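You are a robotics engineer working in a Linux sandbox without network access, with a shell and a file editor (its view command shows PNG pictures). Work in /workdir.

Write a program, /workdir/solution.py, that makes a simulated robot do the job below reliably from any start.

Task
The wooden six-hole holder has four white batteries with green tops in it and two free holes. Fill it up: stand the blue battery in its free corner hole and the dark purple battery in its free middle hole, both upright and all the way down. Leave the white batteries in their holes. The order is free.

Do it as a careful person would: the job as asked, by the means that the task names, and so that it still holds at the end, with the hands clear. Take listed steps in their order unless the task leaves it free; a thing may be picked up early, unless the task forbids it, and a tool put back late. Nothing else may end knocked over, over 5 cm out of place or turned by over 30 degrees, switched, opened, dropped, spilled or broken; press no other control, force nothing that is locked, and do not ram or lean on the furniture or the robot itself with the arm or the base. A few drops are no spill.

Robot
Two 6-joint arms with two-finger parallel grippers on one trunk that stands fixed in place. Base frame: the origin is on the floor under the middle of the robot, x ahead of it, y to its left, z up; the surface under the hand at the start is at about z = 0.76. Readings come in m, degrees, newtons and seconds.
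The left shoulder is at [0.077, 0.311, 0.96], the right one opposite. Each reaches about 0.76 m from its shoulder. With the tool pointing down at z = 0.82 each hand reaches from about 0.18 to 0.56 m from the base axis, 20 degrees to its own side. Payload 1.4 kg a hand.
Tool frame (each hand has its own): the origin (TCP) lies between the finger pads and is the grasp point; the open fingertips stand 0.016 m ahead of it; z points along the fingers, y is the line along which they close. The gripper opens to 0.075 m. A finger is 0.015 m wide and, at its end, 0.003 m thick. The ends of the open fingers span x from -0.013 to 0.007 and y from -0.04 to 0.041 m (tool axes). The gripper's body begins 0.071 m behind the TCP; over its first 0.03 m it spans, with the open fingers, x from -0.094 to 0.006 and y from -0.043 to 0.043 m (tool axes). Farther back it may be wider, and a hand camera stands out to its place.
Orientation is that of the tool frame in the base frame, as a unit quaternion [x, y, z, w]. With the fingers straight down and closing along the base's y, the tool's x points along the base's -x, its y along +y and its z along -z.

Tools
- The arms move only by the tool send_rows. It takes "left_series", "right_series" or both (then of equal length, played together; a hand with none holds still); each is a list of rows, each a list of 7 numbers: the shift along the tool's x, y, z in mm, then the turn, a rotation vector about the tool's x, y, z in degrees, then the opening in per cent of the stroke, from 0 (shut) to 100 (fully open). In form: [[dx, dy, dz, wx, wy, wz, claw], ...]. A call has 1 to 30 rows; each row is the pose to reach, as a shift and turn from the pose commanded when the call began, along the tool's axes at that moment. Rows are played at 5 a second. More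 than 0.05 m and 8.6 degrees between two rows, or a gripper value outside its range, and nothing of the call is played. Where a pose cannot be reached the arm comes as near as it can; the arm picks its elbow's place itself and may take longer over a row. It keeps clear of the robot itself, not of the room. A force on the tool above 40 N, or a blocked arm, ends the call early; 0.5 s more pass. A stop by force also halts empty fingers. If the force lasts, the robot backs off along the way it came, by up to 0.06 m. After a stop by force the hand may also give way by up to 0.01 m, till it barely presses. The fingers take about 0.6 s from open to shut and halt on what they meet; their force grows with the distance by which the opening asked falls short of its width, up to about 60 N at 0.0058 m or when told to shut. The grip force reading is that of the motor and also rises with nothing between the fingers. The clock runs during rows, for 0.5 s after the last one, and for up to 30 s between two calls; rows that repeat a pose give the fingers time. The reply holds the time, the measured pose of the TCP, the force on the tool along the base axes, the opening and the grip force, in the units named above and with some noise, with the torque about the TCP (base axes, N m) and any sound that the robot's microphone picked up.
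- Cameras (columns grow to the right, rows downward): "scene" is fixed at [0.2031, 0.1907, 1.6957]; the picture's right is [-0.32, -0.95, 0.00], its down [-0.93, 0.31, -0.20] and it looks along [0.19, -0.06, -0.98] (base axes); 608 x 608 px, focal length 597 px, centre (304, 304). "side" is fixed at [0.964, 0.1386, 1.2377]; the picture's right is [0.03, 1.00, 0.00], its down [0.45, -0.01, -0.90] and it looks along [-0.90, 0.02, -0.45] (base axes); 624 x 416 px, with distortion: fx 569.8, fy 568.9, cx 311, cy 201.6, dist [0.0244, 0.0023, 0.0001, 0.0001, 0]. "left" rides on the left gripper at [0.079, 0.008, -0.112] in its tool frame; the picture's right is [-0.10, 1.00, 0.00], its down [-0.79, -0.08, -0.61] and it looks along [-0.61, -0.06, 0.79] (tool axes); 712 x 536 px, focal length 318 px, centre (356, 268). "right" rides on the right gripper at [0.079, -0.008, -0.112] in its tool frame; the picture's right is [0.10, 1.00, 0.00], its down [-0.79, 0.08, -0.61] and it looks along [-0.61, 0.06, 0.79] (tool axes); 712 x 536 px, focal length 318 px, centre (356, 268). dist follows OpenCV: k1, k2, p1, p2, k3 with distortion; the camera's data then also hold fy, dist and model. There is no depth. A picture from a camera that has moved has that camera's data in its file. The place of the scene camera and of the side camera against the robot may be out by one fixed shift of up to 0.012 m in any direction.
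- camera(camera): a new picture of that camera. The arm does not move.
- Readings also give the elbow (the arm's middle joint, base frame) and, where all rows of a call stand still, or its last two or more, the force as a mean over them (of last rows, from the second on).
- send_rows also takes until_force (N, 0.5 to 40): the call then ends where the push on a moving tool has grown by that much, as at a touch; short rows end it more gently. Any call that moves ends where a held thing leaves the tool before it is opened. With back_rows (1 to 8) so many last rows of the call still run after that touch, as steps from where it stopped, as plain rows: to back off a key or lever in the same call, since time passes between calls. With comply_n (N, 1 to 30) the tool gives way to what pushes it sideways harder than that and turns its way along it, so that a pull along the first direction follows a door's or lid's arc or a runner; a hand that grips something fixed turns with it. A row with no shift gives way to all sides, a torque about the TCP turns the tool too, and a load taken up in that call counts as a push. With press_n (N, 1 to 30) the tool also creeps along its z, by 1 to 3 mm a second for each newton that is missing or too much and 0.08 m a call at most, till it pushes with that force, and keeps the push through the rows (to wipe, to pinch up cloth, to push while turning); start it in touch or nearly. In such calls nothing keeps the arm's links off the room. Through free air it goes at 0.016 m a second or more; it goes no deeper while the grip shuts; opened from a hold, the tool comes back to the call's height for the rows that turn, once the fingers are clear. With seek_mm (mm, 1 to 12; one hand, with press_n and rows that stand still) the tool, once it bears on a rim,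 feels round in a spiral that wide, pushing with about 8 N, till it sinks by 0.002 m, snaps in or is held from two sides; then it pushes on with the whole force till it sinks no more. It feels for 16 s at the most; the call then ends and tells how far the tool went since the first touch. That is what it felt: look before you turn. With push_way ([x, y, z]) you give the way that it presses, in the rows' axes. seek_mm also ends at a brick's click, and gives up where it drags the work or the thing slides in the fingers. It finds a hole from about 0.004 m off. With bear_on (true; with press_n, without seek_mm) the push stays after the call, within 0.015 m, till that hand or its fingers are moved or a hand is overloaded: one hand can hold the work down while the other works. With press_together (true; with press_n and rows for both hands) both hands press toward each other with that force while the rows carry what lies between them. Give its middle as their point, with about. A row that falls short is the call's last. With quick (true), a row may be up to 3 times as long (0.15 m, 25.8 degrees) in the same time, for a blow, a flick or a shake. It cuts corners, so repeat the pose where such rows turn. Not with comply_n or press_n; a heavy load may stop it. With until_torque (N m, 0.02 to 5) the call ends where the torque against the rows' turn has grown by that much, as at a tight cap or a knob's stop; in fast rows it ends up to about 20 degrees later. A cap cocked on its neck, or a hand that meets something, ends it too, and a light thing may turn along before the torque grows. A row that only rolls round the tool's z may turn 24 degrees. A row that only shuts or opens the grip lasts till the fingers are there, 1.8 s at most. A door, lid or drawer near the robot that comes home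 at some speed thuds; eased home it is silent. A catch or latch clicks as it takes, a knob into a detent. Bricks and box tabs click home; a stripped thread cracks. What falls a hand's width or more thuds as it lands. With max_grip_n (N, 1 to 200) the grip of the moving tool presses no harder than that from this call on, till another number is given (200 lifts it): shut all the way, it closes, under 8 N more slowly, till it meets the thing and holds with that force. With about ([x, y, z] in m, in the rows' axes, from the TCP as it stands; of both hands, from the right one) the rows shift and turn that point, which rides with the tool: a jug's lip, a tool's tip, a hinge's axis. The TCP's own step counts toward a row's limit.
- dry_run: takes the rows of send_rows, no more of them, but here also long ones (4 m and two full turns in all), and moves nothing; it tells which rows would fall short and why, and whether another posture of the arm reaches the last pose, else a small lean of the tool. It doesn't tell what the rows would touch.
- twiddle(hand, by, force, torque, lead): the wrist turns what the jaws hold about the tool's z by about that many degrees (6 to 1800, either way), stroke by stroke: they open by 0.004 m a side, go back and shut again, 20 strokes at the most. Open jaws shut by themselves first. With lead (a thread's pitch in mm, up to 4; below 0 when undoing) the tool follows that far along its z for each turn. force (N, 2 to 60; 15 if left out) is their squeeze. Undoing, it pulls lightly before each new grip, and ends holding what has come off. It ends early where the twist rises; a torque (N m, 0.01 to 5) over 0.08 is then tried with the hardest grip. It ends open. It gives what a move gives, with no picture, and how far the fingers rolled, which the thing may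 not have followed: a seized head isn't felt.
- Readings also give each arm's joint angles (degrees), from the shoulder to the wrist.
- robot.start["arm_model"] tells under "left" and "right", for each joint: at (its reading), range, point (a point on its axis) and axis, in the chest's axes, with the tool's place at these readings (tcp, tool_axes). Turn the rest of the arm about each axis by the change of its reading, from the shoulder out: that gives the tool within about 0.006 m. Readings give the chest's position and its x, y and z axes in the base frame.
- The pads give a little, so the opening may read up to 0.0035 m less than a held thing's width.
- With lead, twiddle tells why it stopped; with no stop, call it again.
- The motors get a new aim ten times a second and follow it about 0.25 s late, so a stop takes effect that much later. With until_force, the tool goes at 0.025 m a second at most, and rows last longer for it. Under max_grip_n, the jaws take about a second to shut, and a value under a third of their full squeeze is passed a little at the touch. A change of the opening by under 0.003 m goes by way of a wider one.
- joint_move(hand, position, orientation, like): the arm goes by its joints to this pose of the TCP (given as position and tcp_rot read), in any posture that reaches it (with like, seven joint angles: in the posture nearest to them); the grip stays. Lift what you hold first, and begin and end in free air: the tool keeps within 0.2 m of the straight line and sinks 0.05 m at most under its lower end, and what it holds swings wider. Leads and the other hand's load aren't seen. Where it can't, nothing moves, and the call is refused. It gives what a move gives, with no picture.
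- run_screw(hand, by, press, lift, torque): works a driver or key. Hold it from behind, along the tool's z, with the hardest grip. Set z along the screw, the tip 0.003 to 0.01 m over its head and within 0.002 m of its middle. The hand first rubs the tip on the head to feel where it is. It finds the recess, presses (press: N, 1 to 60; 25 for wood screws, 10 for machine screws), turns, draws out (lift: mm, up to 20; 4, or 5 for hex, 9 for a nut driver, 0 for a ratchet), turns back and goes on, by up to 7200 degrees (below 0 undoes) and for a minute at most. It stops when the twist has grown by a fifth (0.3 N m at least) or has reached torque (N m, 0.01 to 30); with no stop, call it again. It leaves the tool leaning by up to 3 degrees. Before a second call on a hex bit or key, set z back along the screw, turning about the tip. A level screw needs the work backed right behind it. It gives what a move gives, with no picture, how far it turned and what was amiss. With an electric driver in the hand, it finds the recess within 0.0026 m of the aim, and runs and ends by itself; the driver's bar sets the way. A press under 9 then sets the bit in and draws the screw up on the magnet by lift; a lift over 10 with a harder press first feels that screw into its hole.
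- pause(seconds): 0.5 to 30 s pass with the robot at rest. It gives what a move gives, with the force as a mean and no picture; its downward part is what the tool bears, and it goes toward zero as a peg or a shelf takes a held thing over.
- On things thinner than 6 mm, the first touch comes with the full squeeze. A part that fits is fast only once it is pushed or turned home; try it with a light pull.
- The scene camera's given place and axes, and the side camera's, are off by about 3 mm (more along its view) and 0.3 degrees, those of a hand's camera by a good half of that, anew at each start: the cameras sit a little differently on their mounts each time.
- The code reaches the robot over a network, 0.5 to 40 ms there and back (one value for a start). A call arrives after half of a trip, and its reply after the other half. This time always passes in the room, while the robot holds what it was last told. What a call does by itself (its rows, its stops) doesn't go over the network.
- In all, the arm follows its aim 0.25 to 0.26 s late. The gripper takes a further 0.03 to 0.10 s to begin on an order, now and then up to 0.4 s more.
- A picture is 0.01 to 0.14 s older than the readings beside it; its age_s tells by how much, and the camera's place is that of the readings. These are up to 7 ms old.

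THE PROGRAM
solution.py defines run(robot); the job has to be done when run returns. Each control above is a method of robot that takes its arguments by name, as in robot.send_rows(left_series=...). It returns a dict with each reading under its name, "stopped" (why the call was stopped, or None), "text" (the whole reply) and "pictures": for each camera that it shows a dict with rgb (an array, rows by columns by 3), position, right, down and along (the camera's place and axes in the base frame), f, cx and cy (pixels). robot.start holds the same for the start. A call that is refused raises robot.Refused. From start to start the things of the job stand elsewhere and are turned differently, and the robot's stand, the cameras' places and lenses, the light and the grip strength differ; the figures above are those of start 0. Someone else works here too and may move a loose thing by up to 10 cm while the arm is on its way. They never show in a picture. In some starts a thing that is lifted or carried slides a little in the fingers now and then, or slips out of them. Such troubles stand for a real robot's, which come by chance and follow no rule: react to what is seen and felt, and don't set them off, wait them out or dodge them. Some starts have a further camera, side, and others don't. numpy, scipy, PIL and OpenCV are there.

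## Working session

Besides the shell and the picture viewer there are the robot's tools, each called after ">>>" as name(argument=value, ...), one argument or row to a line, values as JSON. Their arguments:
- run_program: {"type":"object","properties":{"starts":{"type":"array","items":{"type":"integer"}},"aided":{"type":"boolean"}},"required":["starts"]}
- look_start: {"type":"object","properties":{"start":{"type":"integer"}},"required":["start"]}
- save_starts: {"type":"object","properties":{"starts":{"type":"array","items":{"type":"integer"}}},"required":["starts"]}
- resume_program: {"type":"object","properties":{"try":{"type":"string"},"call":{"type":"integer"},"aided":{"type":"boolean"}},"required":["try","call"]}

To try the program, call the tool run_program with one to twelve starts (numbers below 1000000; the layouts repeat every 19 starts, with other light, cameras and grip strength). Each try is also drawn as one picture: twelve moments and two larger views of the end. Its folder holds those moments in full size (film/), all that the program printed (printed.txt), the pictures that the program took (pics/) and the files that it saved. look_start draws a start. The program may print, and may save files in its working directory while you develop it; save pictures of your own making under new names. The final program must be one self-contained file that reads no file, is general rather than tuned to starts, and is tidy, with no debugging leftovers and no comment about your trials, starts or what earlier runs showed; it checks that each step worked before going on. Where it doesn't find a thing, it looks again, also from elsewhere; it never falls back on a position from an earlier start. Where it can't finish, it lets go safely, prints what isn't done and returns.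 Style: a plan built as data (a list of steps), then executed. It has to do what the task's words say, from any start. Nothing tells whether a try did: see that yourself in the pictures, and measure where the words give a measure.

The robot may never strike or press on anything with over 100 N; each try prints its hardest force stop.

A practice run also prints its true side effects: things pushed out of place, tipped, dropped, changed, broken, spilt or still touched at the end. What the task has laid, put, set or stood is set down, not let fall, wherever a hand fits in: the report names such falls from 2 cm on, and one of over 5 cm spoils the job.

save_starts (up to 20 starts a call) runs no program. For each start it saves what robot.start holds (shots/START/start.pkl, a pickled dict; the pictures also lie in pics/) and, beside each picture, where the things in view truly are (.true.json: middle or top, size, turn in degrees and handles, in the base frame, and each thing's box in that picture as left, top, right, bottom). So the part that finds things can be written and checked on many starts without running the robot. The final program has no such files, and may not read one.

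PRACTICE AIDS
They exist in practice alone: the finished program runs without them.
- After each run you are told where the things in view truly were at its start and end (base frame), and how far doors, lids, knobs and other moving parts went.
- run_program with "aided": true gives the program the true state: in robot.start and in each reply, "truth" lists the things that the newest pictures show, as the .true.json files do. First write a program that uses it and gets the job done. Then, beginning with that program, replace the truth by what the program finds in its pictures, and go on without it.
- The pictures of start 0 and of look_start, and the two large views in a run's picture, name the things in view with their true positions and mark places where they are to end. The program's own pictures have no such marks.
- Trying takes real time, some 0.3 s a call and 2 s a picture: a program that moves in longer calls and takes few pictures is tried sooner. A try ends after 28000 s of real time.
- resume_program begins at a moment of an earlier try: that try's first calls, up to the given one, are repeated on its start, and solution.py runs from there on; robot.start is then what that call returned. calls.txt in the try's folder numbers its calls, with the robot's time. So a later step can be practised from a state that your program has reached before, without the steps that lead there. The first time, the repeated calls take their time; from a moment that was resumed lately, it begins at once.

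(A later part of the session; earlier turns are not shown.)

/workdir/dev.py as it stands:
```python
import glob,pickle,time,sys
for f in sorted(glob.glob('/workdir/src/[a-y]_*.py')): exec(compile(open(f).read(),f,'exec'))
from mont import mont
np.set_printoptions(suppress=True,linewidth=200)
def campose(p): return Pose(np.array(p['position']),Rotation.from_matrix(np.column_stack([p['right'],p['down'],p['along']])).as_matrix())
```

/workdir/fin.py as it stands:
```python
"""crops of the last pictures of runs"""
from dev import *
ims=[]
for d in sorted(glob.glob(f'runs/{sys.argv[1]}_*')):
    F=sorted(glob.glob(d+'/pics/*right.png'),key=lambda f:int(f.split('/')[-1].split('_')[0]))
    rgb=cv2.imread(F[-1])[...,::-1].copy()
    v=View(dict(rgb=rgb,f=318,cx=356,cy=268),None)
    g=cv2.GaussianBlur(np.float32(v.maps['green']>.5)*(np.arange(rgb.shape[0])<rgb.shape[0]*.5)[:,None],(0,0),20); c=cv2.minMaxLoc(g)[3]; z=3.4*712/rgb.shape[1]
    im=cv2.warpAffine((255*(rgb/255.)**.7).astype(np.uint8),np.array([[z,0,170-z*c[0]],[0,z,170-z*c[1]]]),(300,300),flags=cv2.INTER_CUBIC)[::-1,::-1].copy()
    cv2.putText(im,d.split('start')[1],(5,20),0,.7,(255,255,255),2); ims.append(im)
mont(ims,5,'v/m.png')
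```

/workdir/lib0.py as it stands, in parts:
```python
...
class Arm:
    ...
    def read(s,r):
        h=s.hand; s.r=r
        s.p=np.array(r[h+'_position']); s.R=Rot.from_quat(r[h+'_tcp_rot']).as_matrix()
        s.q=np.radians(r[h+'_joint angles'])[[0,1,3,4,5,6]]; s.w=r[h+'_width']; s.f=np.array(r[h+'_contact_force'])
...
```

View /workdir/v/m.png

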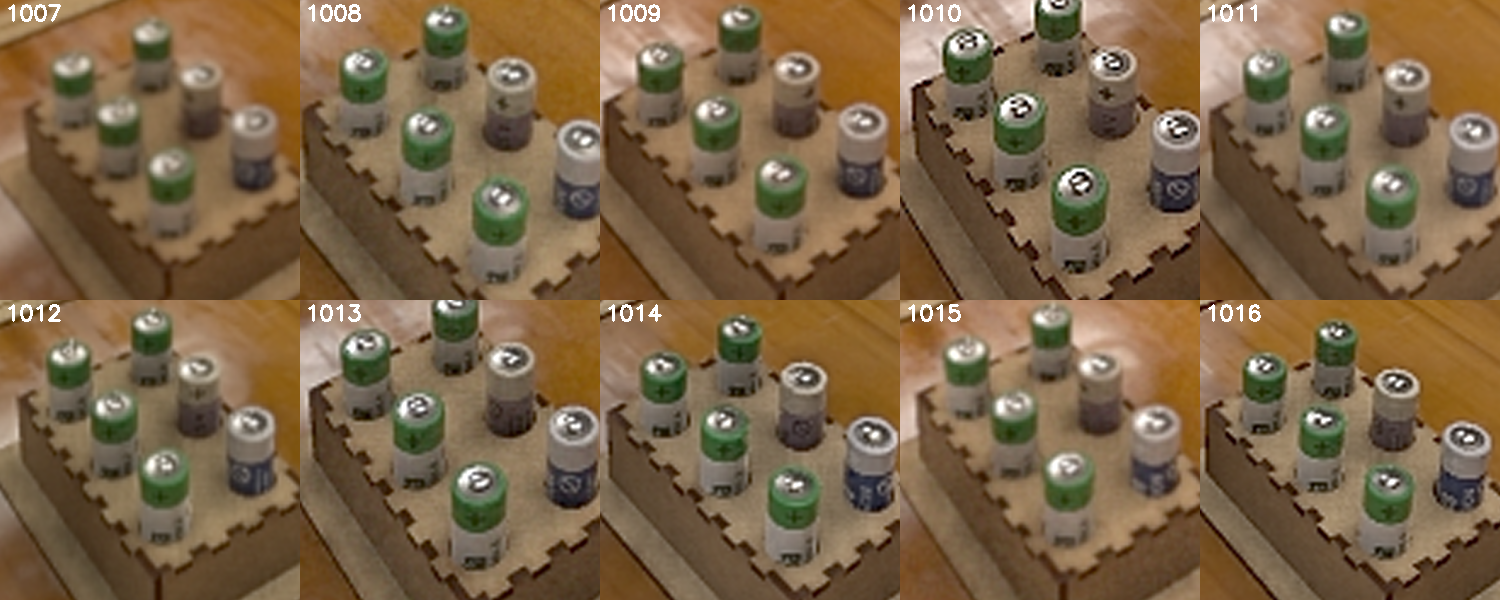

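>>> run_program(
  starts=[1017,1018,1019,1020,1021,1022,1023,1024,1025],
)

```text
start 1017: the program ran to its end; ended at 180 s after 110 calls; force stops 0; side effects: none; picture: runs/025_start1017/film.png
truly, at the start (base frame, m): zinc carbon battery middle [0.41, 0.125, 0.767], turned -180.0 degrees; wooden battery holder front left hole top [0.338, -0.035, 0.763], turned 90.0 degrees; alkaline battery middle [0.389, -0.036, 0.785], turned -136.0 degrees; wooden battery holder front middle hole top [0.338, -0.005, 0.763], turned 90.0 degrees; propeller middle [0.342, 0.49, 0.826], turned to -0.0 degrees (shut 0.0, open 360.0); motor rig second spring contact middle [0.344, 0.422, 0.775], slid to -0.0 (shut 0.0, open 0.004); motor test rig middle [0.36, 0.45, 0.801], turned 90.0 degrees; motor switch middle [0.395, 0.484, 0.795], turned to -0.0 degrees (shut 0.0, open 34.0); rechargeable battery middle [0.308, -0.035, 0.788], turned 90.0 degrees; rechargeable battery middle [0.308, -0.005, 0.788], turned 90.0 degrees; motor rig first spring contact middle [0.396, 0.392, 0.775], slid to -0.0 (shut 0.0, open 0.004); rechargeable battery middle [0.308, 0.025, 0.788], turned 90.0 degrees; wooden battery holder middle [0.323, -0.005, 0.775], turned 90.0 degrees; rechargeable battery middle [0.338, 0.025, 0.788], turned 90.0 degrees; wooden panel middle [0.23, 0.64, 0.763], turned 93.0 degrees; first label right end middle [0.483, -0.153, 0.76], turned to -0.0 degrees (shut -150.0, open 150.0)
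truly, at the end (base frame, m): zinc carbon battery middle [0.337, -0.035, 0.788], turned -24.0 degrees; wooden battery holder front left hole top [0.337, -0.035, 0.763], turned 90.0 degrees; alkaline battery middle [0.338, -0.005, 0.788], turned -106.0 degrees; wooden battery holder front middle hole top [0.337, -0.005, 0.763], turned 90.0 degrees; rechargeable battery middle [0.307, -0.035, 0.788], turned 90.0 degrees; square wooden frame middle [0.326, 0.173, 0.761], turned 90.0 degrees; rechargeable battery middle [0.307, -0.005, 0.788], turned 90.0 degrees; rechargeable battery middle [0.308, 0.025, 0.788], turned 90.0 degrees; rechargeable battery middle [0.338, 0.025, 0.788], turned 90.0 degrees; wooden battery holder middle [0.322, -0.005, 0.775], turned 90.0 degrees; first label right end middle [0.483, -0.153, 0.76], turned to -0.0 degrees (shut -150.0, open 150.0); paper label middle [0.483, -0.176, 0.76], turned 90.0 degrees; first label left end middle [0.483, -0.198, 0.76], turned to -0.0 degrees (shut -150.0, open 150.0); fourth label left end middle [0.523, 0.156, 0.76], turned to -0.0 degrees (shut -150.0, open 150.0); paper label middle [0.523, 0.178, 0.76], turned 90.0 degrees; fourth label right end middle [0.523, 0.201, 0.76], turned to -0.0 degrees (shut -150.0, open 150.0)
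truly, parts that move: propeller turns from 0 (shut) to 360 (open) degrees: -0 at the start, -0 to -0 on the way, -0 at the end; motor rig second spring contact slides from 0 (shut) to 4 (open) mm: -0 at the start, -0 to -0 on the way, -0 at the end; motor switch turns from 0 (shut) to 34 (open) degrees: -0 at the start, -0 to -0 on the way, -0 at the end; motor rig first spring contact slides from 0 (shut) to 4 (open) mm: -0 at the start, -0 to -0 on the way, -0 at the end; first label right end turns from -150 (shut) to 150 (open) degrees: -0 at the start, -0 to -0 on the way, -0 at the end; fourth label left end turns from -150 (shut) to 150 (open) degrees: -0 at the start, -0 to -0 on the way, -0 at the end; fourth label right end turns from -150 (shut) to 150 (open) degrees: -0 at the start, -0 to -0 on the way, -0 at the end; first label left end turns from -150 (shut) to 150 (open) degrees: -0 at the start, -0 to -0 on the way, -0 at the end
Done: the purple battery is down in the middle hole.
Done: the blue battery is down in the corner hole.

start 1018: the program ran to its end; ended at 215 s after 122 calls; force stops 0; side effects: none; picture: runs/025_start1018/film.png
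truly, at the start (base frame, m): zinc carbon battery middle [0.41, 0.075, 0.767], turned -180.0 degrees; wooden battery holder front left hole top [0.338, -0.085, 0.763], turned 90.0 degrees; alkaline battery middle [0.452, 0.044, 0.785], turned -179.0 degrees; wooden battery holder front middle hole top [0.338, -0.055, 0.763], turned 90.0 degrees; rechargeable battery middle [0.308, -0.085, 0.788], turned 90.0 degrees; rechargeable battery middle [0.308, -0.055, 0.788], turned 90.0 degrees; rechargeable battery middle [0.308, -0.025, 0.788], turned 90.0 degrees; rechargeable battery middle [0.338, -0.025, 0.788], turned 90.0 degrees; wooden battery holder middle [0.323, -0.055, 0.775], turned 90.0 degrees; square wooden frame middle [0.326, 0.123, 0.761], turned 90.0 degrees; first label right end middle [0.483, -0.204, 0.76], turned to -0.0 degrees (shut -150.0, open 150.0); paper label middle [0.483, -0.226, 0.76], turned 90.0 degrees; first label left end middle [0.483, -0.248, 0.76], turned to -0.0 degrees (shut -150.0, open 150.0); second label left end middle [0.526, -0.132, 0.76], turned to -0.0 degrees (shut -150.0, open 150.0); paper label middle [0.526, -0.11, 0.76], turned 90.0 degrees; long wooden template middle [0.504, -0.05, 0.761], turned 90.0 degrees
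truly, at the end (base frame, m): zinc carbon battery middle [0.336, -0.085, 0.788], turned -110.0 degrees; wooden battery holder front left hole top [0.336, -0.085, 0.763], turned 89.0 degrees; alkaline battery middle [0.337, -0.055, 0.788], turned 164.0 degrees; wooden battery holder front middle hole top [0.337, -0.055, 0.763], turned 89.0 degrees; rechargeable battery middle [0.306, -0.085, 0.788], turned 89.0 degrees; rechargeable battery middle [0.307, -0.055, 0.788], turned 89.0 degrees; square wooden frame middle [0.326, 0.123, 0.761], turned 90.0 degrees; rechargeable battery middle [0.307, -0.025, 0.788], turned 89.0 degrees; wooden battery holder middle [0.322, -0.055, 0.775], turned 89.0 degrees; rechargeable battery middle [0.337, -0.025, 0.788], turned 89.0 degrees; motor rig first spring contact middle [0.396, 0.342, 0.775], slid to -0.0 (shut 0.0, open 0.004); motor rig second spring contact middle [0.344, 0.372, 0.775], slid to -0.0 (shut 0.0, open 0.004); first label right end middle [0.483, -0.204, 0.76], turned to -0.0 degrees (shut -150.0, open 150.0); paper label middle [0.483, -0.226, 0.76], turned 90.0 degrees; first label left end middle [0.483, -0.248, 0.76], turned to -0.0 degrees (shut -150.0, open 150.0); motor test rig middle [0.36, 0.4, 0.801], turned 90.0 degrees
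truly, parts that move: first label right end turns from -150 (shut) to 150 (open) degrees: -0 at the start, -0 to -0 on the way, -0 at the end; first label left end turns from -150 (shut) to 150 (open) degrees: -0 at the start, -0 to -0 on the way, -0 at the end; second label left end turns from -150 (shut) to 150 (open) degrees: -0 at the start, -0 to -0 on the way, -0 at the end; motor rig first spring contact slides from 0 (shut) to 4 (open) mm: -0 at the start, -0 to -0 on the way, -0 at the end; motor rig second spring contact slides from 0 (shut) to 4 (open) mm: -0 at the start, -0 to -0 on the way, -0 at the end; propeller turns from 0 (shut) to 360 (open) degrees: -0 at the start, -0 to -0 on the way, -0 at the end; second label right end turns from -150 (shut) to 150 (open) degrees: -0 at the start, -0 to -0 on the way, -0 at the end; third label right end turns from -150 (shut) to 150 (open) degrees: -0 at the start, -0 to -0 on the way, -0 at the end
Setback: the blue battery is not where it was.
Done: the purple battery is down in the middle hole.
Done: the blue battery is down in the corner hole.

start 1019: the program ran to its end; ended at 171 s after 106 calls; force stops 0; side effects: none; picture: runs/025_start1019/film.png
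truly, at the start (base frame, m): zinc carbon battery middle [0.41, 0.075, 0.767], turned -180.0 degrees; wooden battery holder front left hole top [0.338, -0.085, 0.763], turned 90.0 degrees; alkaline battery middle [0.335, -0.137, 0.785], turned -11.0 degrees; wooden battery holder front middle hole top [0.338, -0.055, 0.763], turned 90.0 degrees; propeller middle [0.342, 0.44, 0.826], turned to -0.0 degrees (shut 0.0, open 360.0); rechargeable battery middle [0.308, -0.085, 0.788], turned 90.0 degrees; motor switch middle [0.395, 0.433, 0.795], turned to -0.0 degrees (shut 0.0, open 34.0); first label left end middle [0.483, -0.248, 0.76], turned to -0.0 degrees (shut -150.0, open 150.0); paper label middle [0.483, -0.226, 0.76], turned 90.0 degrees; first label right end middle [0.483, -0.204, 0.76], turned to -0.0 degrees (shut -150.0, open 150.0); motor rig second spring contact middle [0.344, 0.372, 0.775], slid to -0.0 (shut 0.0, open 0.004); motor test rig middle [0.36, 0.4, 0.801], turned 90.0 degrees; rechargeable battery middle [0.308, -0.055, 0.788], turned 90.0 degrees; wooden battery holder middle [0.323, -0.055, 0.775], turned 90.0 degrees; motor rig first spring contact middle [0.396, 0.342, 0.775], slid to -0.0 (shut 0.0, open 0.004); rechargeable battery middle [0.338, -0.025, 0.788], turned 90.0 degrees
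truly, at the end (base frame, m): zinc carbon battery middle [0.336, -0.083, 0.788], turned -8.0 degrees; wooden battery holder front left hole top [0.336, -0.084, 0.763], turned 90.0 degrees; alkaline battery middle [0.336, -0.054, 0.788], turned -26.0 degrees; wooden battery holder front middle hole top [0.336, -0.054, 0.763], turned 90.0 degrees; rechargeable battery middle [0.306, -0.084, 0.788], turned 89.0 degrees; rechargeable battery middle [0.306, -0.054, 0.788], turned 89.0 degrees; square wooden frame middle [0.326, 0.123, 0.761], turned 90.0 degrees; rechargeable battery middle [0.306, -0.023, 0.788], turned 89.0 degrees; wooden battery holder middle [0.321, -0.054, 0.775], turned 90.0 degrees; rechargeable battery middle [0.337, -0.024, 0.788], turned 89.0 degrees; motor rig second spring contact middle [0.344, 0.372, 0.775], slid to -0.0 (shut 0.0, open 0.004); first label right end middle [0.483, -0.204, 0.76], turned to -0.0 degrees (shut -150.0, open 150.0); paper label middle [0.483, -0.226, 0.76], turned 90.0 degrees; propeller middle [0.342, 0.44, 0.826], turned to -0.0 degrees (shut 0.0, open 360.0); first label left end middle [0.483, -0.248, 0.76], turned to -0.0 degrees (shut -150.0, open 150.0); motor test rig middle [0.36, 0.4, 0.801], turned 90.0 degrees
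truly, parts that move: propeller turns from 0 (shut) to 360 (open) degrees: -0 at the start, -0 to -0 on the way, -0 at the end; motor switch turns from 0 (shut) to 34 (open) degrees: -0 at the start, -0 to -0 on the way, -0 at the end; first label left end turns from -150 (shut) to 150 (open) degrees: -0 at the start, -0 to -0 on the way, -0 at the end; first label right end turns from -150 (shut) to 150 (open) degrees: -0 at the start, -0 to -0 on the way, -0 at the end; motor rig second spring contact slides from 0 (shut) to 4 (open) mm: -0 at the start, -0 to -0 on the way, -0 at the end; motor rig first spring contact slides from 0 (shut) to 4 (open) mm: -0 at the start, -0 to -0 on the way, -0 at the end; fourth label left end turns from -150 (shut) to 150 (open) degrees: -0 at the start, -0 to -0 on the way, -0 at the end; third label right end turns from -150 (shut) to 150 (open) degrees: -0 at the start, -0 to -0 on the way, -0 at the end
Done: the purple battery is down in the middle hole.
Done: the blue battery is down in the corner hole.

start 1020: the program ran to its end; ended at 214 s after 120 calls; force stops 0; side effects: none; picture: runs/025_start1020/film.png
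truly, at the start (base frame, m): zinc carbon battery middle [0.46, 0.025, 0.767], turned -180.0 degrees; wooden battery holder front left hole top [0.388, -0.135, 0.763], turned 90.0 degrees; alkaline battery middle [0.407, -0.219, 0.785], turned 149.0 degrees; wooden battery holder front middle hole top [0.388, -0.105, 0.763], turned 90.0 degrees; propeller middle [0.392, 0.39, 0.826], turned to -0.0 degrees (shut 0.0, open 360.0); motor switch middle [0.445, 0.383, 0.795], turned to -0.0 degrees (shut 0.0, open 34.0); motor test rig middle [0.41, 0.35, 0.801], turned 90.0 degrees; motor rig second spring contact middle [0.394, 0.322, 0.775], slid to -0.0 (shut 0.0, open 0.004); rechargeable battery middle [0.358, -0.135, 0.788], turned 90.0 degrees; wooden panel middle [0.28, 0.54, 0.763], turned 93.0 degrees; rechargeable battery middle [0.358, -0.105, 0.788], turned 90.0 degrees; wooden battery holder middle [0.373, -0.105, 0.775], turned 90.0 degrees; rechargeable battery middle [0.358, -0.075, 0.788], turned 90.0 degrees; rechargeable battery middle [0.388, -0.075, 0.788], turned 90.0 degrees; paper label middle [0.533, -0.276, 0.76], turned 90.0 degrees; first label right end middle [0.533, -0.254, 0.76], turned to -0.0 degrees (shut -150.0, open 150.0)
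truly, at the end (base frame, m): zinc carbon battery middle [0.387, -0.136, 0.788], turned 2.0 degrees; wooden battery holder front left hole top [0.387, -0.136, 0.763], turned 89.0 degrees; alkaline battery middle [0.387, -0.106, 0.788], turned 89.0 degrees; wooden battery holder front middle hole top [0.387, -0.106, 0.763], turned 89.0 degrees; rechargeable battery middle [0.357, -0.136, 0.788], turned 89.0 degrees; rechargeable battery middle [0.357, -0.106, 0.788], turned 89.0 degrees; rechargeable battery middle [0.358, -0.076, 0.788], turned 89.0 degrees; wooden battery holder middle [0.372, -0.106, 0.775], turned 89.0 degrees; rechargeable battery middle [0.388, -0.076, 0.788], turned 89.0 degrees; square wooden frame middle [0.376, 0.073, 0.761], turned 90.0 degrees; motor rig second spring contact middle [0.394, 0.322, 0.775], slid to -0.0 (shut 0.0, open 0.004); propeller middle [0.392, 0.39, 0.826], turned to -0.0 degrees (shut 0.0, open 360.0); motor test rig middle [0.41, 0.35, 0.801], turned 90.0 degrees; motor switch middle [0.445, 0.383, 0.795], turned to -0.0 degrees (shut 0.0, open 34.0); first label right end middle [0.533, -0.254, 0.76], turned to -0.0 degrees (shut -150.0, open 150.0); paper label middle [0.533, -0.276, 0.76], turned 90.0 degrees
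truly, parts that move: propeller turns from 0 (shut) to 360 (open) degrees: -0 at the start, -0 to -0 on the way, -0 at the end; motor switch turns from 0 (shut) to 34 (open) degrees: -0 at the start, -0 to -0 on the way, -0 at the end; motor rig second spring contact slides from 0 (shut) to 4 (open) mm: -0 at the start, -0 to -0 on the way, -0 at the end; first label right end turns from -150 (shut) to 150 (open) degrees: -0 at the start, -0 to -0 on the way, -0 at the end; first label left end turns from -150 (shut) to 150 (open) degrees: -0 at the start, -0 to -0 on the way, -0 at the end; third label right end turns from -150 (shut) to 150 (open) degrees: -0 at the start, -0 to -0 on the way, -0 at the end; fourth label left end turns from -150 (shut) to 150 (open) degrees: -0 at the start, -0 to -0 on the way, -0 at the end; third label left end turns from -150 (shut) to 150 (open) degrees: -0 at the start, -0 to -0 on the way, -0 at the end
Setback: the blue battery is not where it was.
Done: the purple battery is down in the middle hole.
Done: the blue battery is down in the corner hole.

start 1021: the program ran to its end; ended at 190 s after 117 calls; force stops 0; side effects: none; picture: runs/025_start1021/film.png
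truly, at the start (base frame, m): zinc carbon battery middle [0.46, 0.075, 0.767], turned -180.0 degrees; wooden battery holder front left hole top [0.388, -0.085, 0.763], turned 90.0 degrees; alkaline battery middle [0.47, -0.131, 0.785], turned -175.0 degrees; wooden battery holder front middle hole top [0.388, -0.055, 0.763], turned 90.0 degrees; square wooden frame middle [0.376, 0.123, 0.761], turned 90.0 degrees; rechargeable battery middle [0.358, -0.025, 0.788], turned 90.0 degrees; rechargeable battery middle [0.388, -0.025, 0.788], turned 90.0 degrees; rechargeable battery middle [0.358, -0.055, 0.788], turned 90.0 degrees; rechargeable battery middle [0.358, -0.085, 0.788], turned 90.0 degrees; wooden battery holder middle [0.373, -0.055, 0.775], turned 90.0 degrees; motor rig first spring contact middle [0.446, 0.342, 0.775], slid to -0.0 (shut 0.0, open 0.004); motor rig second spring contact middle [0.394, 0.372, 0.775], slid to -0.0 (shut 0.0, open 0.004); fourth label left end middle [0.573, 0.106, 0.76], turned to -0.0 degrees (shut -150.0, open 150.0); paper label middle [0.573, 0.128, 0.76], turned 90.0 degrees; fourth label right end middle [0.573, 0.151, 0.76], turned to -0.0 degrees (shut -150.0, open 150.0); third label right end middle [0.576, 0.033, 0.76], turned to -0.0 degrees (shut -150.0, open 150.0)
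truly, at the end (base frame, m): zinc carbon battery middle [0.387, -0.087, 0.788], turned 85.0 degrees; wooden battery holder front left hole top [0.386, -0.087, 0.763], turned 89.0 degrees; alkaline battery middle [0.387, -0.057, 0.788], turned -130.0 degrees; wooden battery holder front middle hole top [0.387, -0.057, 0.763], turned 89.0 degrees; rechargeable battery middle [0.356, -0.086, 0.788], turned 89.0 degrees; rechargeable battery middle [0.357, -0.056, 0.788], turned 89.0 degrees; rechargeable battery middle [0.358, -0.026, 0.788], turned 89.0 degrees; wooden battery holder middle [0.372, -0.057, 0.775], turned 89.0 degrees; square wooden frame middle [0.376, 0.123, 0.761], turned 90.0 degrees; rechargeable battery middle [0.388, -0.027, 0.788], turned 89.0 degrees; motor rig second spring contact middle [0.394, 0.372, 0.775], slid to -0.0 (shut 0.0, open 0.004); first label right end middle [0.533, -0.204, 0.76], turned to -0.0 degrees (shut -150.0, open 150.0); paper label middle [0.533, -0.226, 0.76], turned 90.0 degrees; first label left end middle [0.533, -0.248, 0.76], turned to -0.0 degrees (shut -150.0, open 150.0); propeller middle [0.392, 0.44, 0.826], turned to -0.0 degrees (shut 0.0, open 360.0); motor test rig middle [0.41, 0.4, 0.801], turned 90.0 degrees
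truly, parts that move: motor rig first spring contact slides from 0 (shut) to 4 (open) mm: -0 at the start, -0 to -0 on the way, -0 at the end; motor rig second spring contact slides from 0 (shut) to 4 (open) mm: -0 at the start, -0 to -0 on the way, -0 at the end; fourth label left end turns from -150 (shut) to 150 (open) degrees: -0 at the start, -0 to -0 on the way, -0 at the end; fourth label right end turns from -150 (shut) to 150 (open) degrees: -0 at the start, -0 to -0 on the way, -0 at the end; third label right end turns from -150 (shut) to 150 (open) degrees: -0 at the start, -0 to -0 on the way, -0 at the end; propeller turns from 0 (shut) to 360 (open) degrees: -0 at the start, -0 to -0 on the way, -0 at the end; first label right end turns from -150 (shut) to 150 (open) degrees: -0 at the start, -0 to -0 on the way, -0 at the end; first label left end turns from -150 (shut) to 150 (open) degrees: -0 at the start, -0 to -0 on the way, -0 at the end
Done: the purple battery is down in the middle hole.
Done: the blue battery is down in the corner hole.

start 1022: the program ran to its end; ended at 180 s after 108 calls; force stops 0; side effects: none; picture: runs/025_start1022/film.png
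truly, at the start (base frame, m): zinc carbon battery middle [0.41, 0.075, 0.767], turned -180.0 degrees; wooden battery holder front left hole top [0.338, -0.085, 0.763], turned 90.0 degrees; alkaline battery middle [0.404, -0.131, 0.785], turned 111.0 degrees; wooden battery holder front middle hole top [0.338, -0.055, 0.763], turned 90.0 degrees; propeller middle [0.342, 0.44, 0.826], turned to -0.0 degrees (shut 0.0, open 360.0); motor switch middle [0.395, 0.433, 0.795], turned to -0.0 degrees (shut 0.0, open 34.0); motor rig second spring contact middle [0.344, 0.372, 0.775], slid to -0.0 (shut 0.0, open 0.004); motor test rig middle [0.36, 0.4, 0.801], turned 90.0 degrees; rechargeable battery middle [0.308, -0.085, 0.788], turned 90.0 degrees; rechargeable battery middle [0.308, -0.055, 0.788], turned 90.0 degrees; motor rig first spring contact middle [0.396, 0.342, 0.775], slid to -0.0 (shut 0.0, open 0.004); wooden battery holder middle [0.323, -0.055, 0.775], turned 90.0 degrees; paper label middle [0.483, -0.226, 0.76], turned 90.0 degrees; first label left end middle [0.483, -0.248, 0.76], turned to -0.0 degrees (shut -150.0, open 150.0); first label right end middle [0.483, -0.204, 0.76], turned to -0.0 degrees (shut -150.0, open 150.0); wooden panel middle [0.23, 0.59, 0.763], turned 93.0 degrees
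truly, at the end (base frame, m): zinc carbon battery middle [0.336, -0.085, 0.788], turned -20.0 degrees; wooden battery holder front left hole top [0.336, -0.085, 0.763], turned 89.0 degrees; alkaline battery middle [0.336, -0.055, 0.788], turned 95.0 degrees; wooden battery holder front middle hole top [0.336, -0.055, 0.763], turned 89.0 degrees; rechargeable battery middle [0.306, -0.084, 0.788], turned 89.0 degrees; rechargeable battery middle [0.307, -0.054, 0.788], turned 89.0 degrees; square wooden frame middle [0.326, 0.123, 0.761], turned 90.0 degrees; rechargeable battery middle [0.307, -0.024, 0.788], turned 89.0 degrees; wooden battery holder middle [0.321, -0.055, 0.775], turned 89.0 degrees; rechargeable battery middle [0.337, -0.025, 0.788], turned 89.0 degrees; motor rig second spring contact middle [0.344, 0.372, 0.775], slid to -0.0 (shut 0.0, open 0.004); first label right end middle [0.483, -0.204, 0.76], turned to -0.0 degrees (shut -150.0, open 150.0); paper label middle [0.483, -0.226, 0.76], turned 90.0 degrees; first label left end middle [0.483, -0.248, 0.76], turned to -0.0 degrees (shut -150.0, open 150.0); fourth label right end middle [0.523, 0.151, 0.76], turned to -0.0 degrees (shut -150.0, open 150.0); paper label middle [0.523, 0.128, 0.76], turned 90.0 degrees
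truly, parts that move: propeller turns from 0 (shut) to 360 (open) degrees: -0 at the start, -0 to -0 on the way, -0 at the end; motor switch turns from 0 (shut) to 34 (open) degrees: -0 at the start, -0 to -0 on the way, -0 at the end; motor rig second spring contact slides from 0 (shut) to 4 (open) mm: -0 at the start, -0 to -0 on the way, -0 at the end; motor rig first spring contact slides from 0 (shut) to 4 (open) mm: -0 at the start, -0 to -0 on the way, -0 at the end; first label left end turns from -150 (shut) to 150 (open) degrees: -0 at the start, -0 to -0 on the way, -0 at the end; first label right end turns from -150 (shut) to 150 (open) degrees: -0 at the start, -0 to -0 on the way, -0 at the end; fourth label right end turns from -150 (shut) to 150 (open) degrees: -0 at the start, -0 to -0 on the way, -0 at the end; fourth label left end turns from -150 (shut) to 150 (open) degrees: -0 at the start, -0 to -0 on the way, -0 at the end
Done: the purple battery is down in the middle hole.
Done: the blue battery is down in the corner hole.

start 1023: the program ran to its end; ended at 181 s after 111 calls; force stops 0; side effects: none; picture: runs/025_start1023/film.png
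truly, at the start (base frame, m): zinc carbon battery middle [0.41, 0.125, 0.767], turned -180.0 degrees; wooden battery holder front left hole top [0.338, -0.035, 0.763], turned 90.0 degrees; alkaline battery middle [0.444, 0.047, 0.785], turned -113.0 degrees; wooden battery holder front middle hole top [0.338, -0.005, 0.763], turned 90.0 degrees; rechargeable battery middle [0.308, -0.035, 0.788], turned 90.0 degrees; rechargeable battery middle [0.308, -0.005, 0.788], turned 90.0 degrees; wooden battery holder middle [0.323, -0.005, 0.775], turned 90.0 degrees; rechargeable battery middle [0.308, 0.025, 0.788], turned 90.0 degrees; rechargeable battery middle [0.338, 0.025, 0.788], turned 90.0 degrees; square wooden frame middle [0.326, 0.173, 0.761], turned 90.0 degrees; first label right end middle [0.483, -0.154, 0.76], turned to -0.0 degrees (shut -150.0, open 150.0); paper label middle [0.483, -0.176, 0.76], turned 90.0 degrees; first label left end middle [0.483, -0.198, 0.76], turned to -0.0 degrees (shut -150.0, open 150.0); second label left end middle [0.526, -0.082, 0.76], turned to -0.0 degrees (shut -150.0, open 150.0); paper label middle [0.526, -0.06, 0.76], turned 90.0 degrees; second label right end middle [0.526, -0.038, 0.76], turned to -0.0 degrees (shut -150.0, open 150.0)
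truly, at the end (base frame, m): zinc carbon battery middle [0.338, -0.034, 0.788], turned -68.0 degrees; wooden battery holder front left hole top [0.337, -0.034, 0.763], turned 90.0 degrees; alkaline battery middle [0.337, -0.003, 0.788], turned -128.0 degrees; wooden battery holder front middle hole top [0.337, -0.004, 0.763], turned 90.0 degrees; rechargeable battery middle [0.307, -0.034, 0.788], turned 90.0 degrees; square wooden frame middle [0.326, 0.173, 0.761], turned 90.0 degrees; rechargeable battery middle [0.307, 0.026, 0.788], turned 90.0 degrees; rechargeable battery middle [0.307, -0.004, 0.788], turned 90.0 degrees; rechargeable battery middle [0.337, 0.026, 0.788], turned 90.0 degrees; wooden battery holder middle [0.322, -0.004, 0.775], turned 90.0 degrees; first label right end middle [0.483, -0.154, 0.76], turned to -0.0 degrees (shut -150.0, open 150.0); paper label middle [0.483, -0.176, 0.76], turned 90.0 degrees; first label left end middle [0.483, -0.198, 0.76], turned to -0.0 degrees (shut -150.0, open 150.0); second label left end middle [0.526, -0.082, 0.76], turned to -0.0 degrees (shut -150.0, open 150.0); paper label middle [0.526, -0.06, 0.76], turned 90.0 degrees; motor rig second spring contact middle [0.344, 0.422, 0.775], slid to -0.0 (shut 0.0, open 0.004)
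truly, parts that move: first label right end turns from -150 (shut) to 150 (open) degrees: -0 at the start, -0 to -0 on the way, -0 at the end; first label left end turns from -150 (shut) to 150 (open) degrees: -0 at the start, -0 to -0 on the way, -0 at the end; second label left end turns from -150 (shut) to 150 (open) degrees: -0 at the start, -0 to -0 on the way, -0 at the end; second label right end turns from -150 (shut) to 150 (open) degrees: -0 at the start, -0 to -0 on the way, -0 at the end; charger fourth spring contact slides from 0 (shut) to 4 (open) mm: -0 at the start, -0 to -0 on the way, -0 at the end; motor rig first spring contact slides from 0 (shut) to 4 (open) mm: -0 at the start, -0 to -0 on the way, -0 at the end; fourth label left end turns from -150 (shut) to 150 (open) degrees: -0 at the start, -0 to -0 on the way, -0 at the end; motor rig second spring contact slides from 0 (shut) to 4 (open) mm: -0 at the start, -0 to -0 on the way, -0 at the end
Done: the purple battery is down in the middle hole.
Done: the blue battery is down in the corner hole.

start 1024: the program ran to its end; ended at 172 s after 107 calls; force stops 0; side effects: none; picture: runs/025_start1024/film.png
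truly, at the start (base frame, m): zinc carbon battery middle [0.41, 0.125, 0.767], turned -180.0 degrees; wooden battery holder front left hole top [0.338, -0.035, 0.763], turned 90.0 degrees; alkaline battery middle [0.417, -0.075, 0.785], turned -141.0 degrees; wooden battery holder front middle hole top [0.338, -0.005, 0.763], turned 90.0 degrees; rechargeable battery middle [0.308, 0.025, 0.788], turned 90.0 degrees; rechargeable battery middle [0.338, 0.025, 0.788], turned 90.0 degrees; square wooden frame middle [0.326, 0.173, 0.761], turned 90.0 degrees; rechargeable battery middle [0.308, -0.035, 0.788], turned 90.0 degrees; rechargeable battery middle [0.308, -0.005, 0.788], turned 90.0 degrees; wooden battery holder middle [0.323, -0.005, 0.775], turned 90.0 degrees; first label right end middle [0.483, -0.154, 0.76], turned to -0.0 degrees (shut -150.0, open 150.0); paper label middle [0.483, -0.176, 0.76], turned 90.0 degrees; first label left end middle [0.483, -0.198, 0.76], turned to -0.0 degrees (shut -150.0, open 150.0); fourth label left end middle [0.523, 0.156, 0.76], turned to -0.0 degrees (shut -150.0, open 150.0); paper label middle [0.523, 0.178, 0.76], turned 90.0 degrees; third label right end middle [0.526, 0.083, 0.76], turned to -0.0 degrees (shut -150.0, open 150.0)
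truly, at the end (base frame, m): zinc carbon battery middle [0.337, -0.035, 0.788], turned -11.0 degrees; wooden battery holder front left hole top [0.337, -0.034, 0.763], turned 90.0 degrees; alkaline battery middle [0.337, -0.004, 0.788], turned -141.0 degrees; wooden battery holder front middle hole top [0.337, -0.004, 0.763], turned 90.0 degrees; rechargeable battery middle [0.307, -0.034, 0.788], turned 90.0 degrees; square wooden frame middle [0.326, 0.173, 0.761], turned 90.0 degrees; rechargeable battery middle [0.307, -0.004, 0.788], turned 90.0 degrees; rechargeable battery middle [0.307, 0.026, 0.788], turned 90.0 degrees; wooden battery holder middle [0.322, -0.004, 0.775], turned 90.0 degrees; rechargeable battery middle [0.337, 0.026, 0.788], turned 90.0 degrees; first label right end middle [0.483, -0.154, 0.76], turned to -0.0 degrees (shut -150.0, open 150.0); paper label middle [0.483, -0.176, 0.76], turned 90.0 degrees; first label left end middle [0.483, -0.198, 0.76], turned to -0.0 degrees (shut -150.0, open 150.0); motor rig second spring contact middle [0.344, 0.422, 0.775], slid to -0.0 (shut 0.0, open 0.004); paper label middle [0.523, 0.178, 0.76], turned 90.0 degrees; fourth label left end middle [0.523, 0.156, 0.76], turned to -0.0 degrees (shut -150.0, open 150.0)
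truly, parts that move: first label right end turns from -150 (shut) to 150 (open) degrees: -0 at the start, -0 to -0 on the way, -0 at the end; first label left end turns from -150 (shut) to 150 (open) degrees: -0 at the start, -0 to -0 on the way, -0 at the end; fourth label left end turns from -150 (shut) to 150 (open) degrees: -0 at the start, -0 to -0 on the way, -0 at the end; third label right end turns from -150 (shut) to 150 (open) degrees: -0 at the start, -0 to -0 on the way, -0 at the end; second label left end turns from -150 (shut) to 150 (open) degrees: -0 at the start, -0 to -0 on the way, -0 at the end; motor rig first spring contact slides from 0 (shut) to 4 (open) mm: -0 at the start, -0 to -0 on the way, -0 at the end; motor rig second spring contact slides from 0 (shut) to 4 (open) mm: -0 at the start, -0 to -0 on the way, -0 at the end; fourth label right end turns from -150 (shut) to 150 (open) degrees: -0 at the start, -0 to -0 on the way, -0 at the end
Done: the purple battery is down in the middle hole.
Done: the blue battery is down in the corner hole.

start 1025: the program ran to its end; ended at 161 s after 102 calls; force stops 0; side effects: none; picture: runs/025_start1025/film.png
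truly, at the start (base frame, m): zinc carbon battery middle [0.41, 0.125, 0.767], turned -180.0 degrees; wooden battery holder front left hole top [0.338, -0.035, 0.763], turned 90.0 degrees; alkaline battery middle [0.379, -0.106, 0.785], turned -131.0 degrees; wooden battery holder front middle hole top [0.338, -0.005, 0.763], turned 90.0 degrees; square wooden frame middle [0.326, 0.173, 0.761], turned 90.0 degrees; rechargeable battery middle [0.308, 0.025, 0.788], turned 90.0 degrees; rechargeable battery middle [0.338, 0.025, 0.788], turned 90.0 degrees; rechargeable battery middle [0.308, -0.005, 0.788], turned 90.0 degrees; rechargeable battery middle [0.308, -0.035, 0.788], turned 90.0 degrees; first label left end middle [0.483, -0.198, 0.76], turned to -0.0 degrees (shut -150.0, open 150.0); paper label middle [0.483, -0.176, 0.76], turned 90.0 degrees; first label right end middle [0.483, -0.154, 0.76], turned to -0.0 degrees (shut -150.0, open 150.0); wooden battery holder middle [0.323, -0.005, 0.775], turned 90.0 degrees; charger fourth spring contact middle [0.422, -0.405, 0.793], slid to -0.0 (shut 0.0, open 0.004); tester button middle [0.539, -0.295, 0.781], slid to -0.0 (shut 0.0, open 0.002); second label left end middle [0.526, -0.082, 0.76], turned to -0.0 degrees (shut -150.0, open 150.0)
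truly, at the end (base frame, m): zinc carbon battery middle [0.335, -0.033, 0.788], turned -24.0 degrees; wooden battery holder front left hole top [0.336, -0.033, 0.763], turned 89.0 degrees; alkaline battery middle [0.336, -0.003, 0.788], turned -86.0 degrees; wooden battery holder front middle hole top [0.336, -0.003, 0.763], turned 89.0 degrees; square wooden frame middle [0.326, 0.173, 0.761], turned 90.0 degrees; rechargeable battery middle [0.306, 0.027, 0.788], turned 89.0 degrees; rechargeable battery middle [0.306, -0.033, 0.788], turned 89.0 degrees; rechargeable battery middle [0.336, 0.027, 0.788], turned 89.0 degrees; rechargeable battery middle [0.306, -0.003, 0.788], turned 89.0 degrees; wooden battery holder middle [0.321, -0.003, 0.775], turned 89.0 degrees; first label right end middle [0.483, -0.154, 0.76], turned to -0.0 degrees (shut -150.0, open 150.0); paper label middle [0.483, -0.176, 0.76], turned 90.0 degrees; first label left end middle [0.483, -0.198, 0.76], turned to -0.0 degrees (shut -150.0, open 150.0); fourth label left end middle [0.523, 0.156, 0.76], turned to -0.0 degrees (shut -150.0, open 150.0); paper label middle [0.523, 0.178, 0.76], turned 90.0 degrees; fourth label right end middle [0.523, 0.201, 0.76], turned to -0.0 degrees (shut -150.0, open 150.0)
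truly, parts that move: first label left end turns from -150 (shut) to 150 (open) degrees: -0 at the start, -0 to -0 on the way, -0 at the end; first label right end turns from -150 (shut) to 150 (open) degrees: -0 at the start, -0 to -0 on the way, -0 at the end; charger fourth spring contact slides from 0 (shut) to 4 (open) mm: -0 at the start, -0 to -0 on the way, -0 at the end; tester button slides from 0 (shut) to 2 (open) mm: -0 at the start, -0 to -0 on the way, -0 at the end; second label left end turns from -150 (shut) to 150 (open) degrees: -0 at the start, -0 to -0 on the way, -0 at the end; fourth label left end turns from -150 (shut) to 150 (open) degrees: -0 at the start, -0 to -0 on the way, -0 at the end; fourth label right end turns from -150 (shut) to 150 (open) degrees: -0 at the start, -0 to -0 on the way, -0 at the end; third label right end turns from -150 (shut) to 150 (open) degrees: -0 at the start, -0 to -0 on the way, -0 at the end
Done: the purple battery is down in the middle hole.
Done: the blue battery is down in the corner hole.
```

```bash
cd /workdir && md5sum solution.py && wc -l solution.py && python fin.py 025; python -c "import ast;ast.parse(open('solution.py').read());print('ok')"; grep -n -i -E "open\(|truth|pickle|imwrite|\.save\(" solution.py | head
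```

```text
4dc9c1e49c8a6a3c32a5e8151645af44  solution.py
1699 solution.py
ok
```

View /workdir/v/m.png

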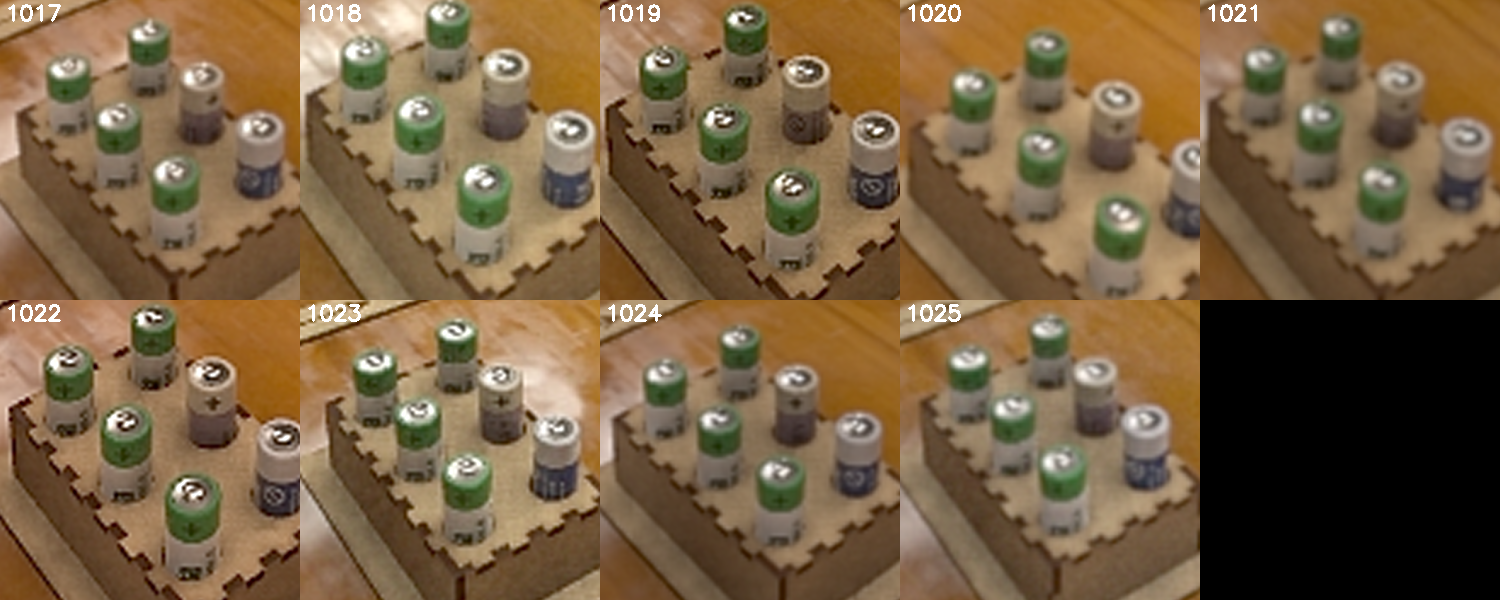

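```bash
cd /workdir && cat fin.py; ls -la v/m.png; ls; ls -d */*025* */*024* 2>/dev/null | head -30
```

```text
"""crops of the last pictures of runs"""
from dev import *
ims=[]
for d in sorted(glob.glob(f'runs/{sys.argv[1]}_*')):
    F=sorted(glob.glob(d+'/pics/*right.png'),key=lambda f:int(f.split('/')[-1].split('_')[0]))
    rgb=cv2.imread(F[-1])[...,::-1].copy()
    v=View(dict(rgb=rgb,f=318,cx=356,cy=268),None)
    g=cv2.GaussianBlur(np.float32(v.maps['green']>.5)*(np.arange(rgb.shape[0])<rgb.shape[0]*.5)[:,None],(0,0),20); c=cv2.minMaxLoc(g)[3]; z=3.4*712/rgb.shape[1]
    im=cv2.warpAffine((255*(rgb/255.)**.7).astype(np.uint8),np.array([[z,0,170-z*c[0]],[0,z,170-z*c[1]]]),(300,300),flags=cv2.INTER_CUBIC)[::-1,::-1].copy()
    cv2.putText(im,d.split('start')[1],(5,20),0,.7,(255,255,255),2); ims.append(im)
mont(ims,5,'v/m.png')
-rw-r--r-- 1 agent agent 1148983 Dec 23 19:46 v/m.png
__pycache__
bak
build.sh
debug.py
dev.py
dg.sh
ds.py
e1.py
e2.py
e3.py
e4.py
e5.py
edit.py
fin.py
hs.py
inj.sh
inject.py
kin.py
lib0.py
mont.py
ov.py
pics
rb.py
runs
shots
solution.py
src
start0
summ.py
t1.py
t10.py
t11.py
t12.py
t13.py
t14.py
t15.py
t16.py
t17.py
t18.py
t19.py
t2.py
t20.py
t21.py
t22.py
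t23.py
t24.py
t25.py
t26.py
t27.py
t28.py
t29.py
t3.py
t30.py
t31.py
t32.py
t33.py
t34.py
t35.py
t36.py
t37.py
t38.py
t39.py
t4.py
t40.py
t41.py
t42.py
t43.py
t5.py
t6.py
t7.py
t8.py
t9.py
v
vis0.py
bak/src_024
runs/024_start1007
runs/024_start1008
runs/024_start1009
runs/024_start1010
runs/024_start1011
runs/024_start1012
runs/024_start1013
runs/024_start1014
runs/024_start1015
runs/024_start1016
runs/025_start1017
runs/025_start1018
runs/025_start1019
runs/025_start1020
runs/025_start1021
runs/025_start1022
runs/025_start1023
runs/025_start1024
runs/025_start1024
runs/025_start1025
```

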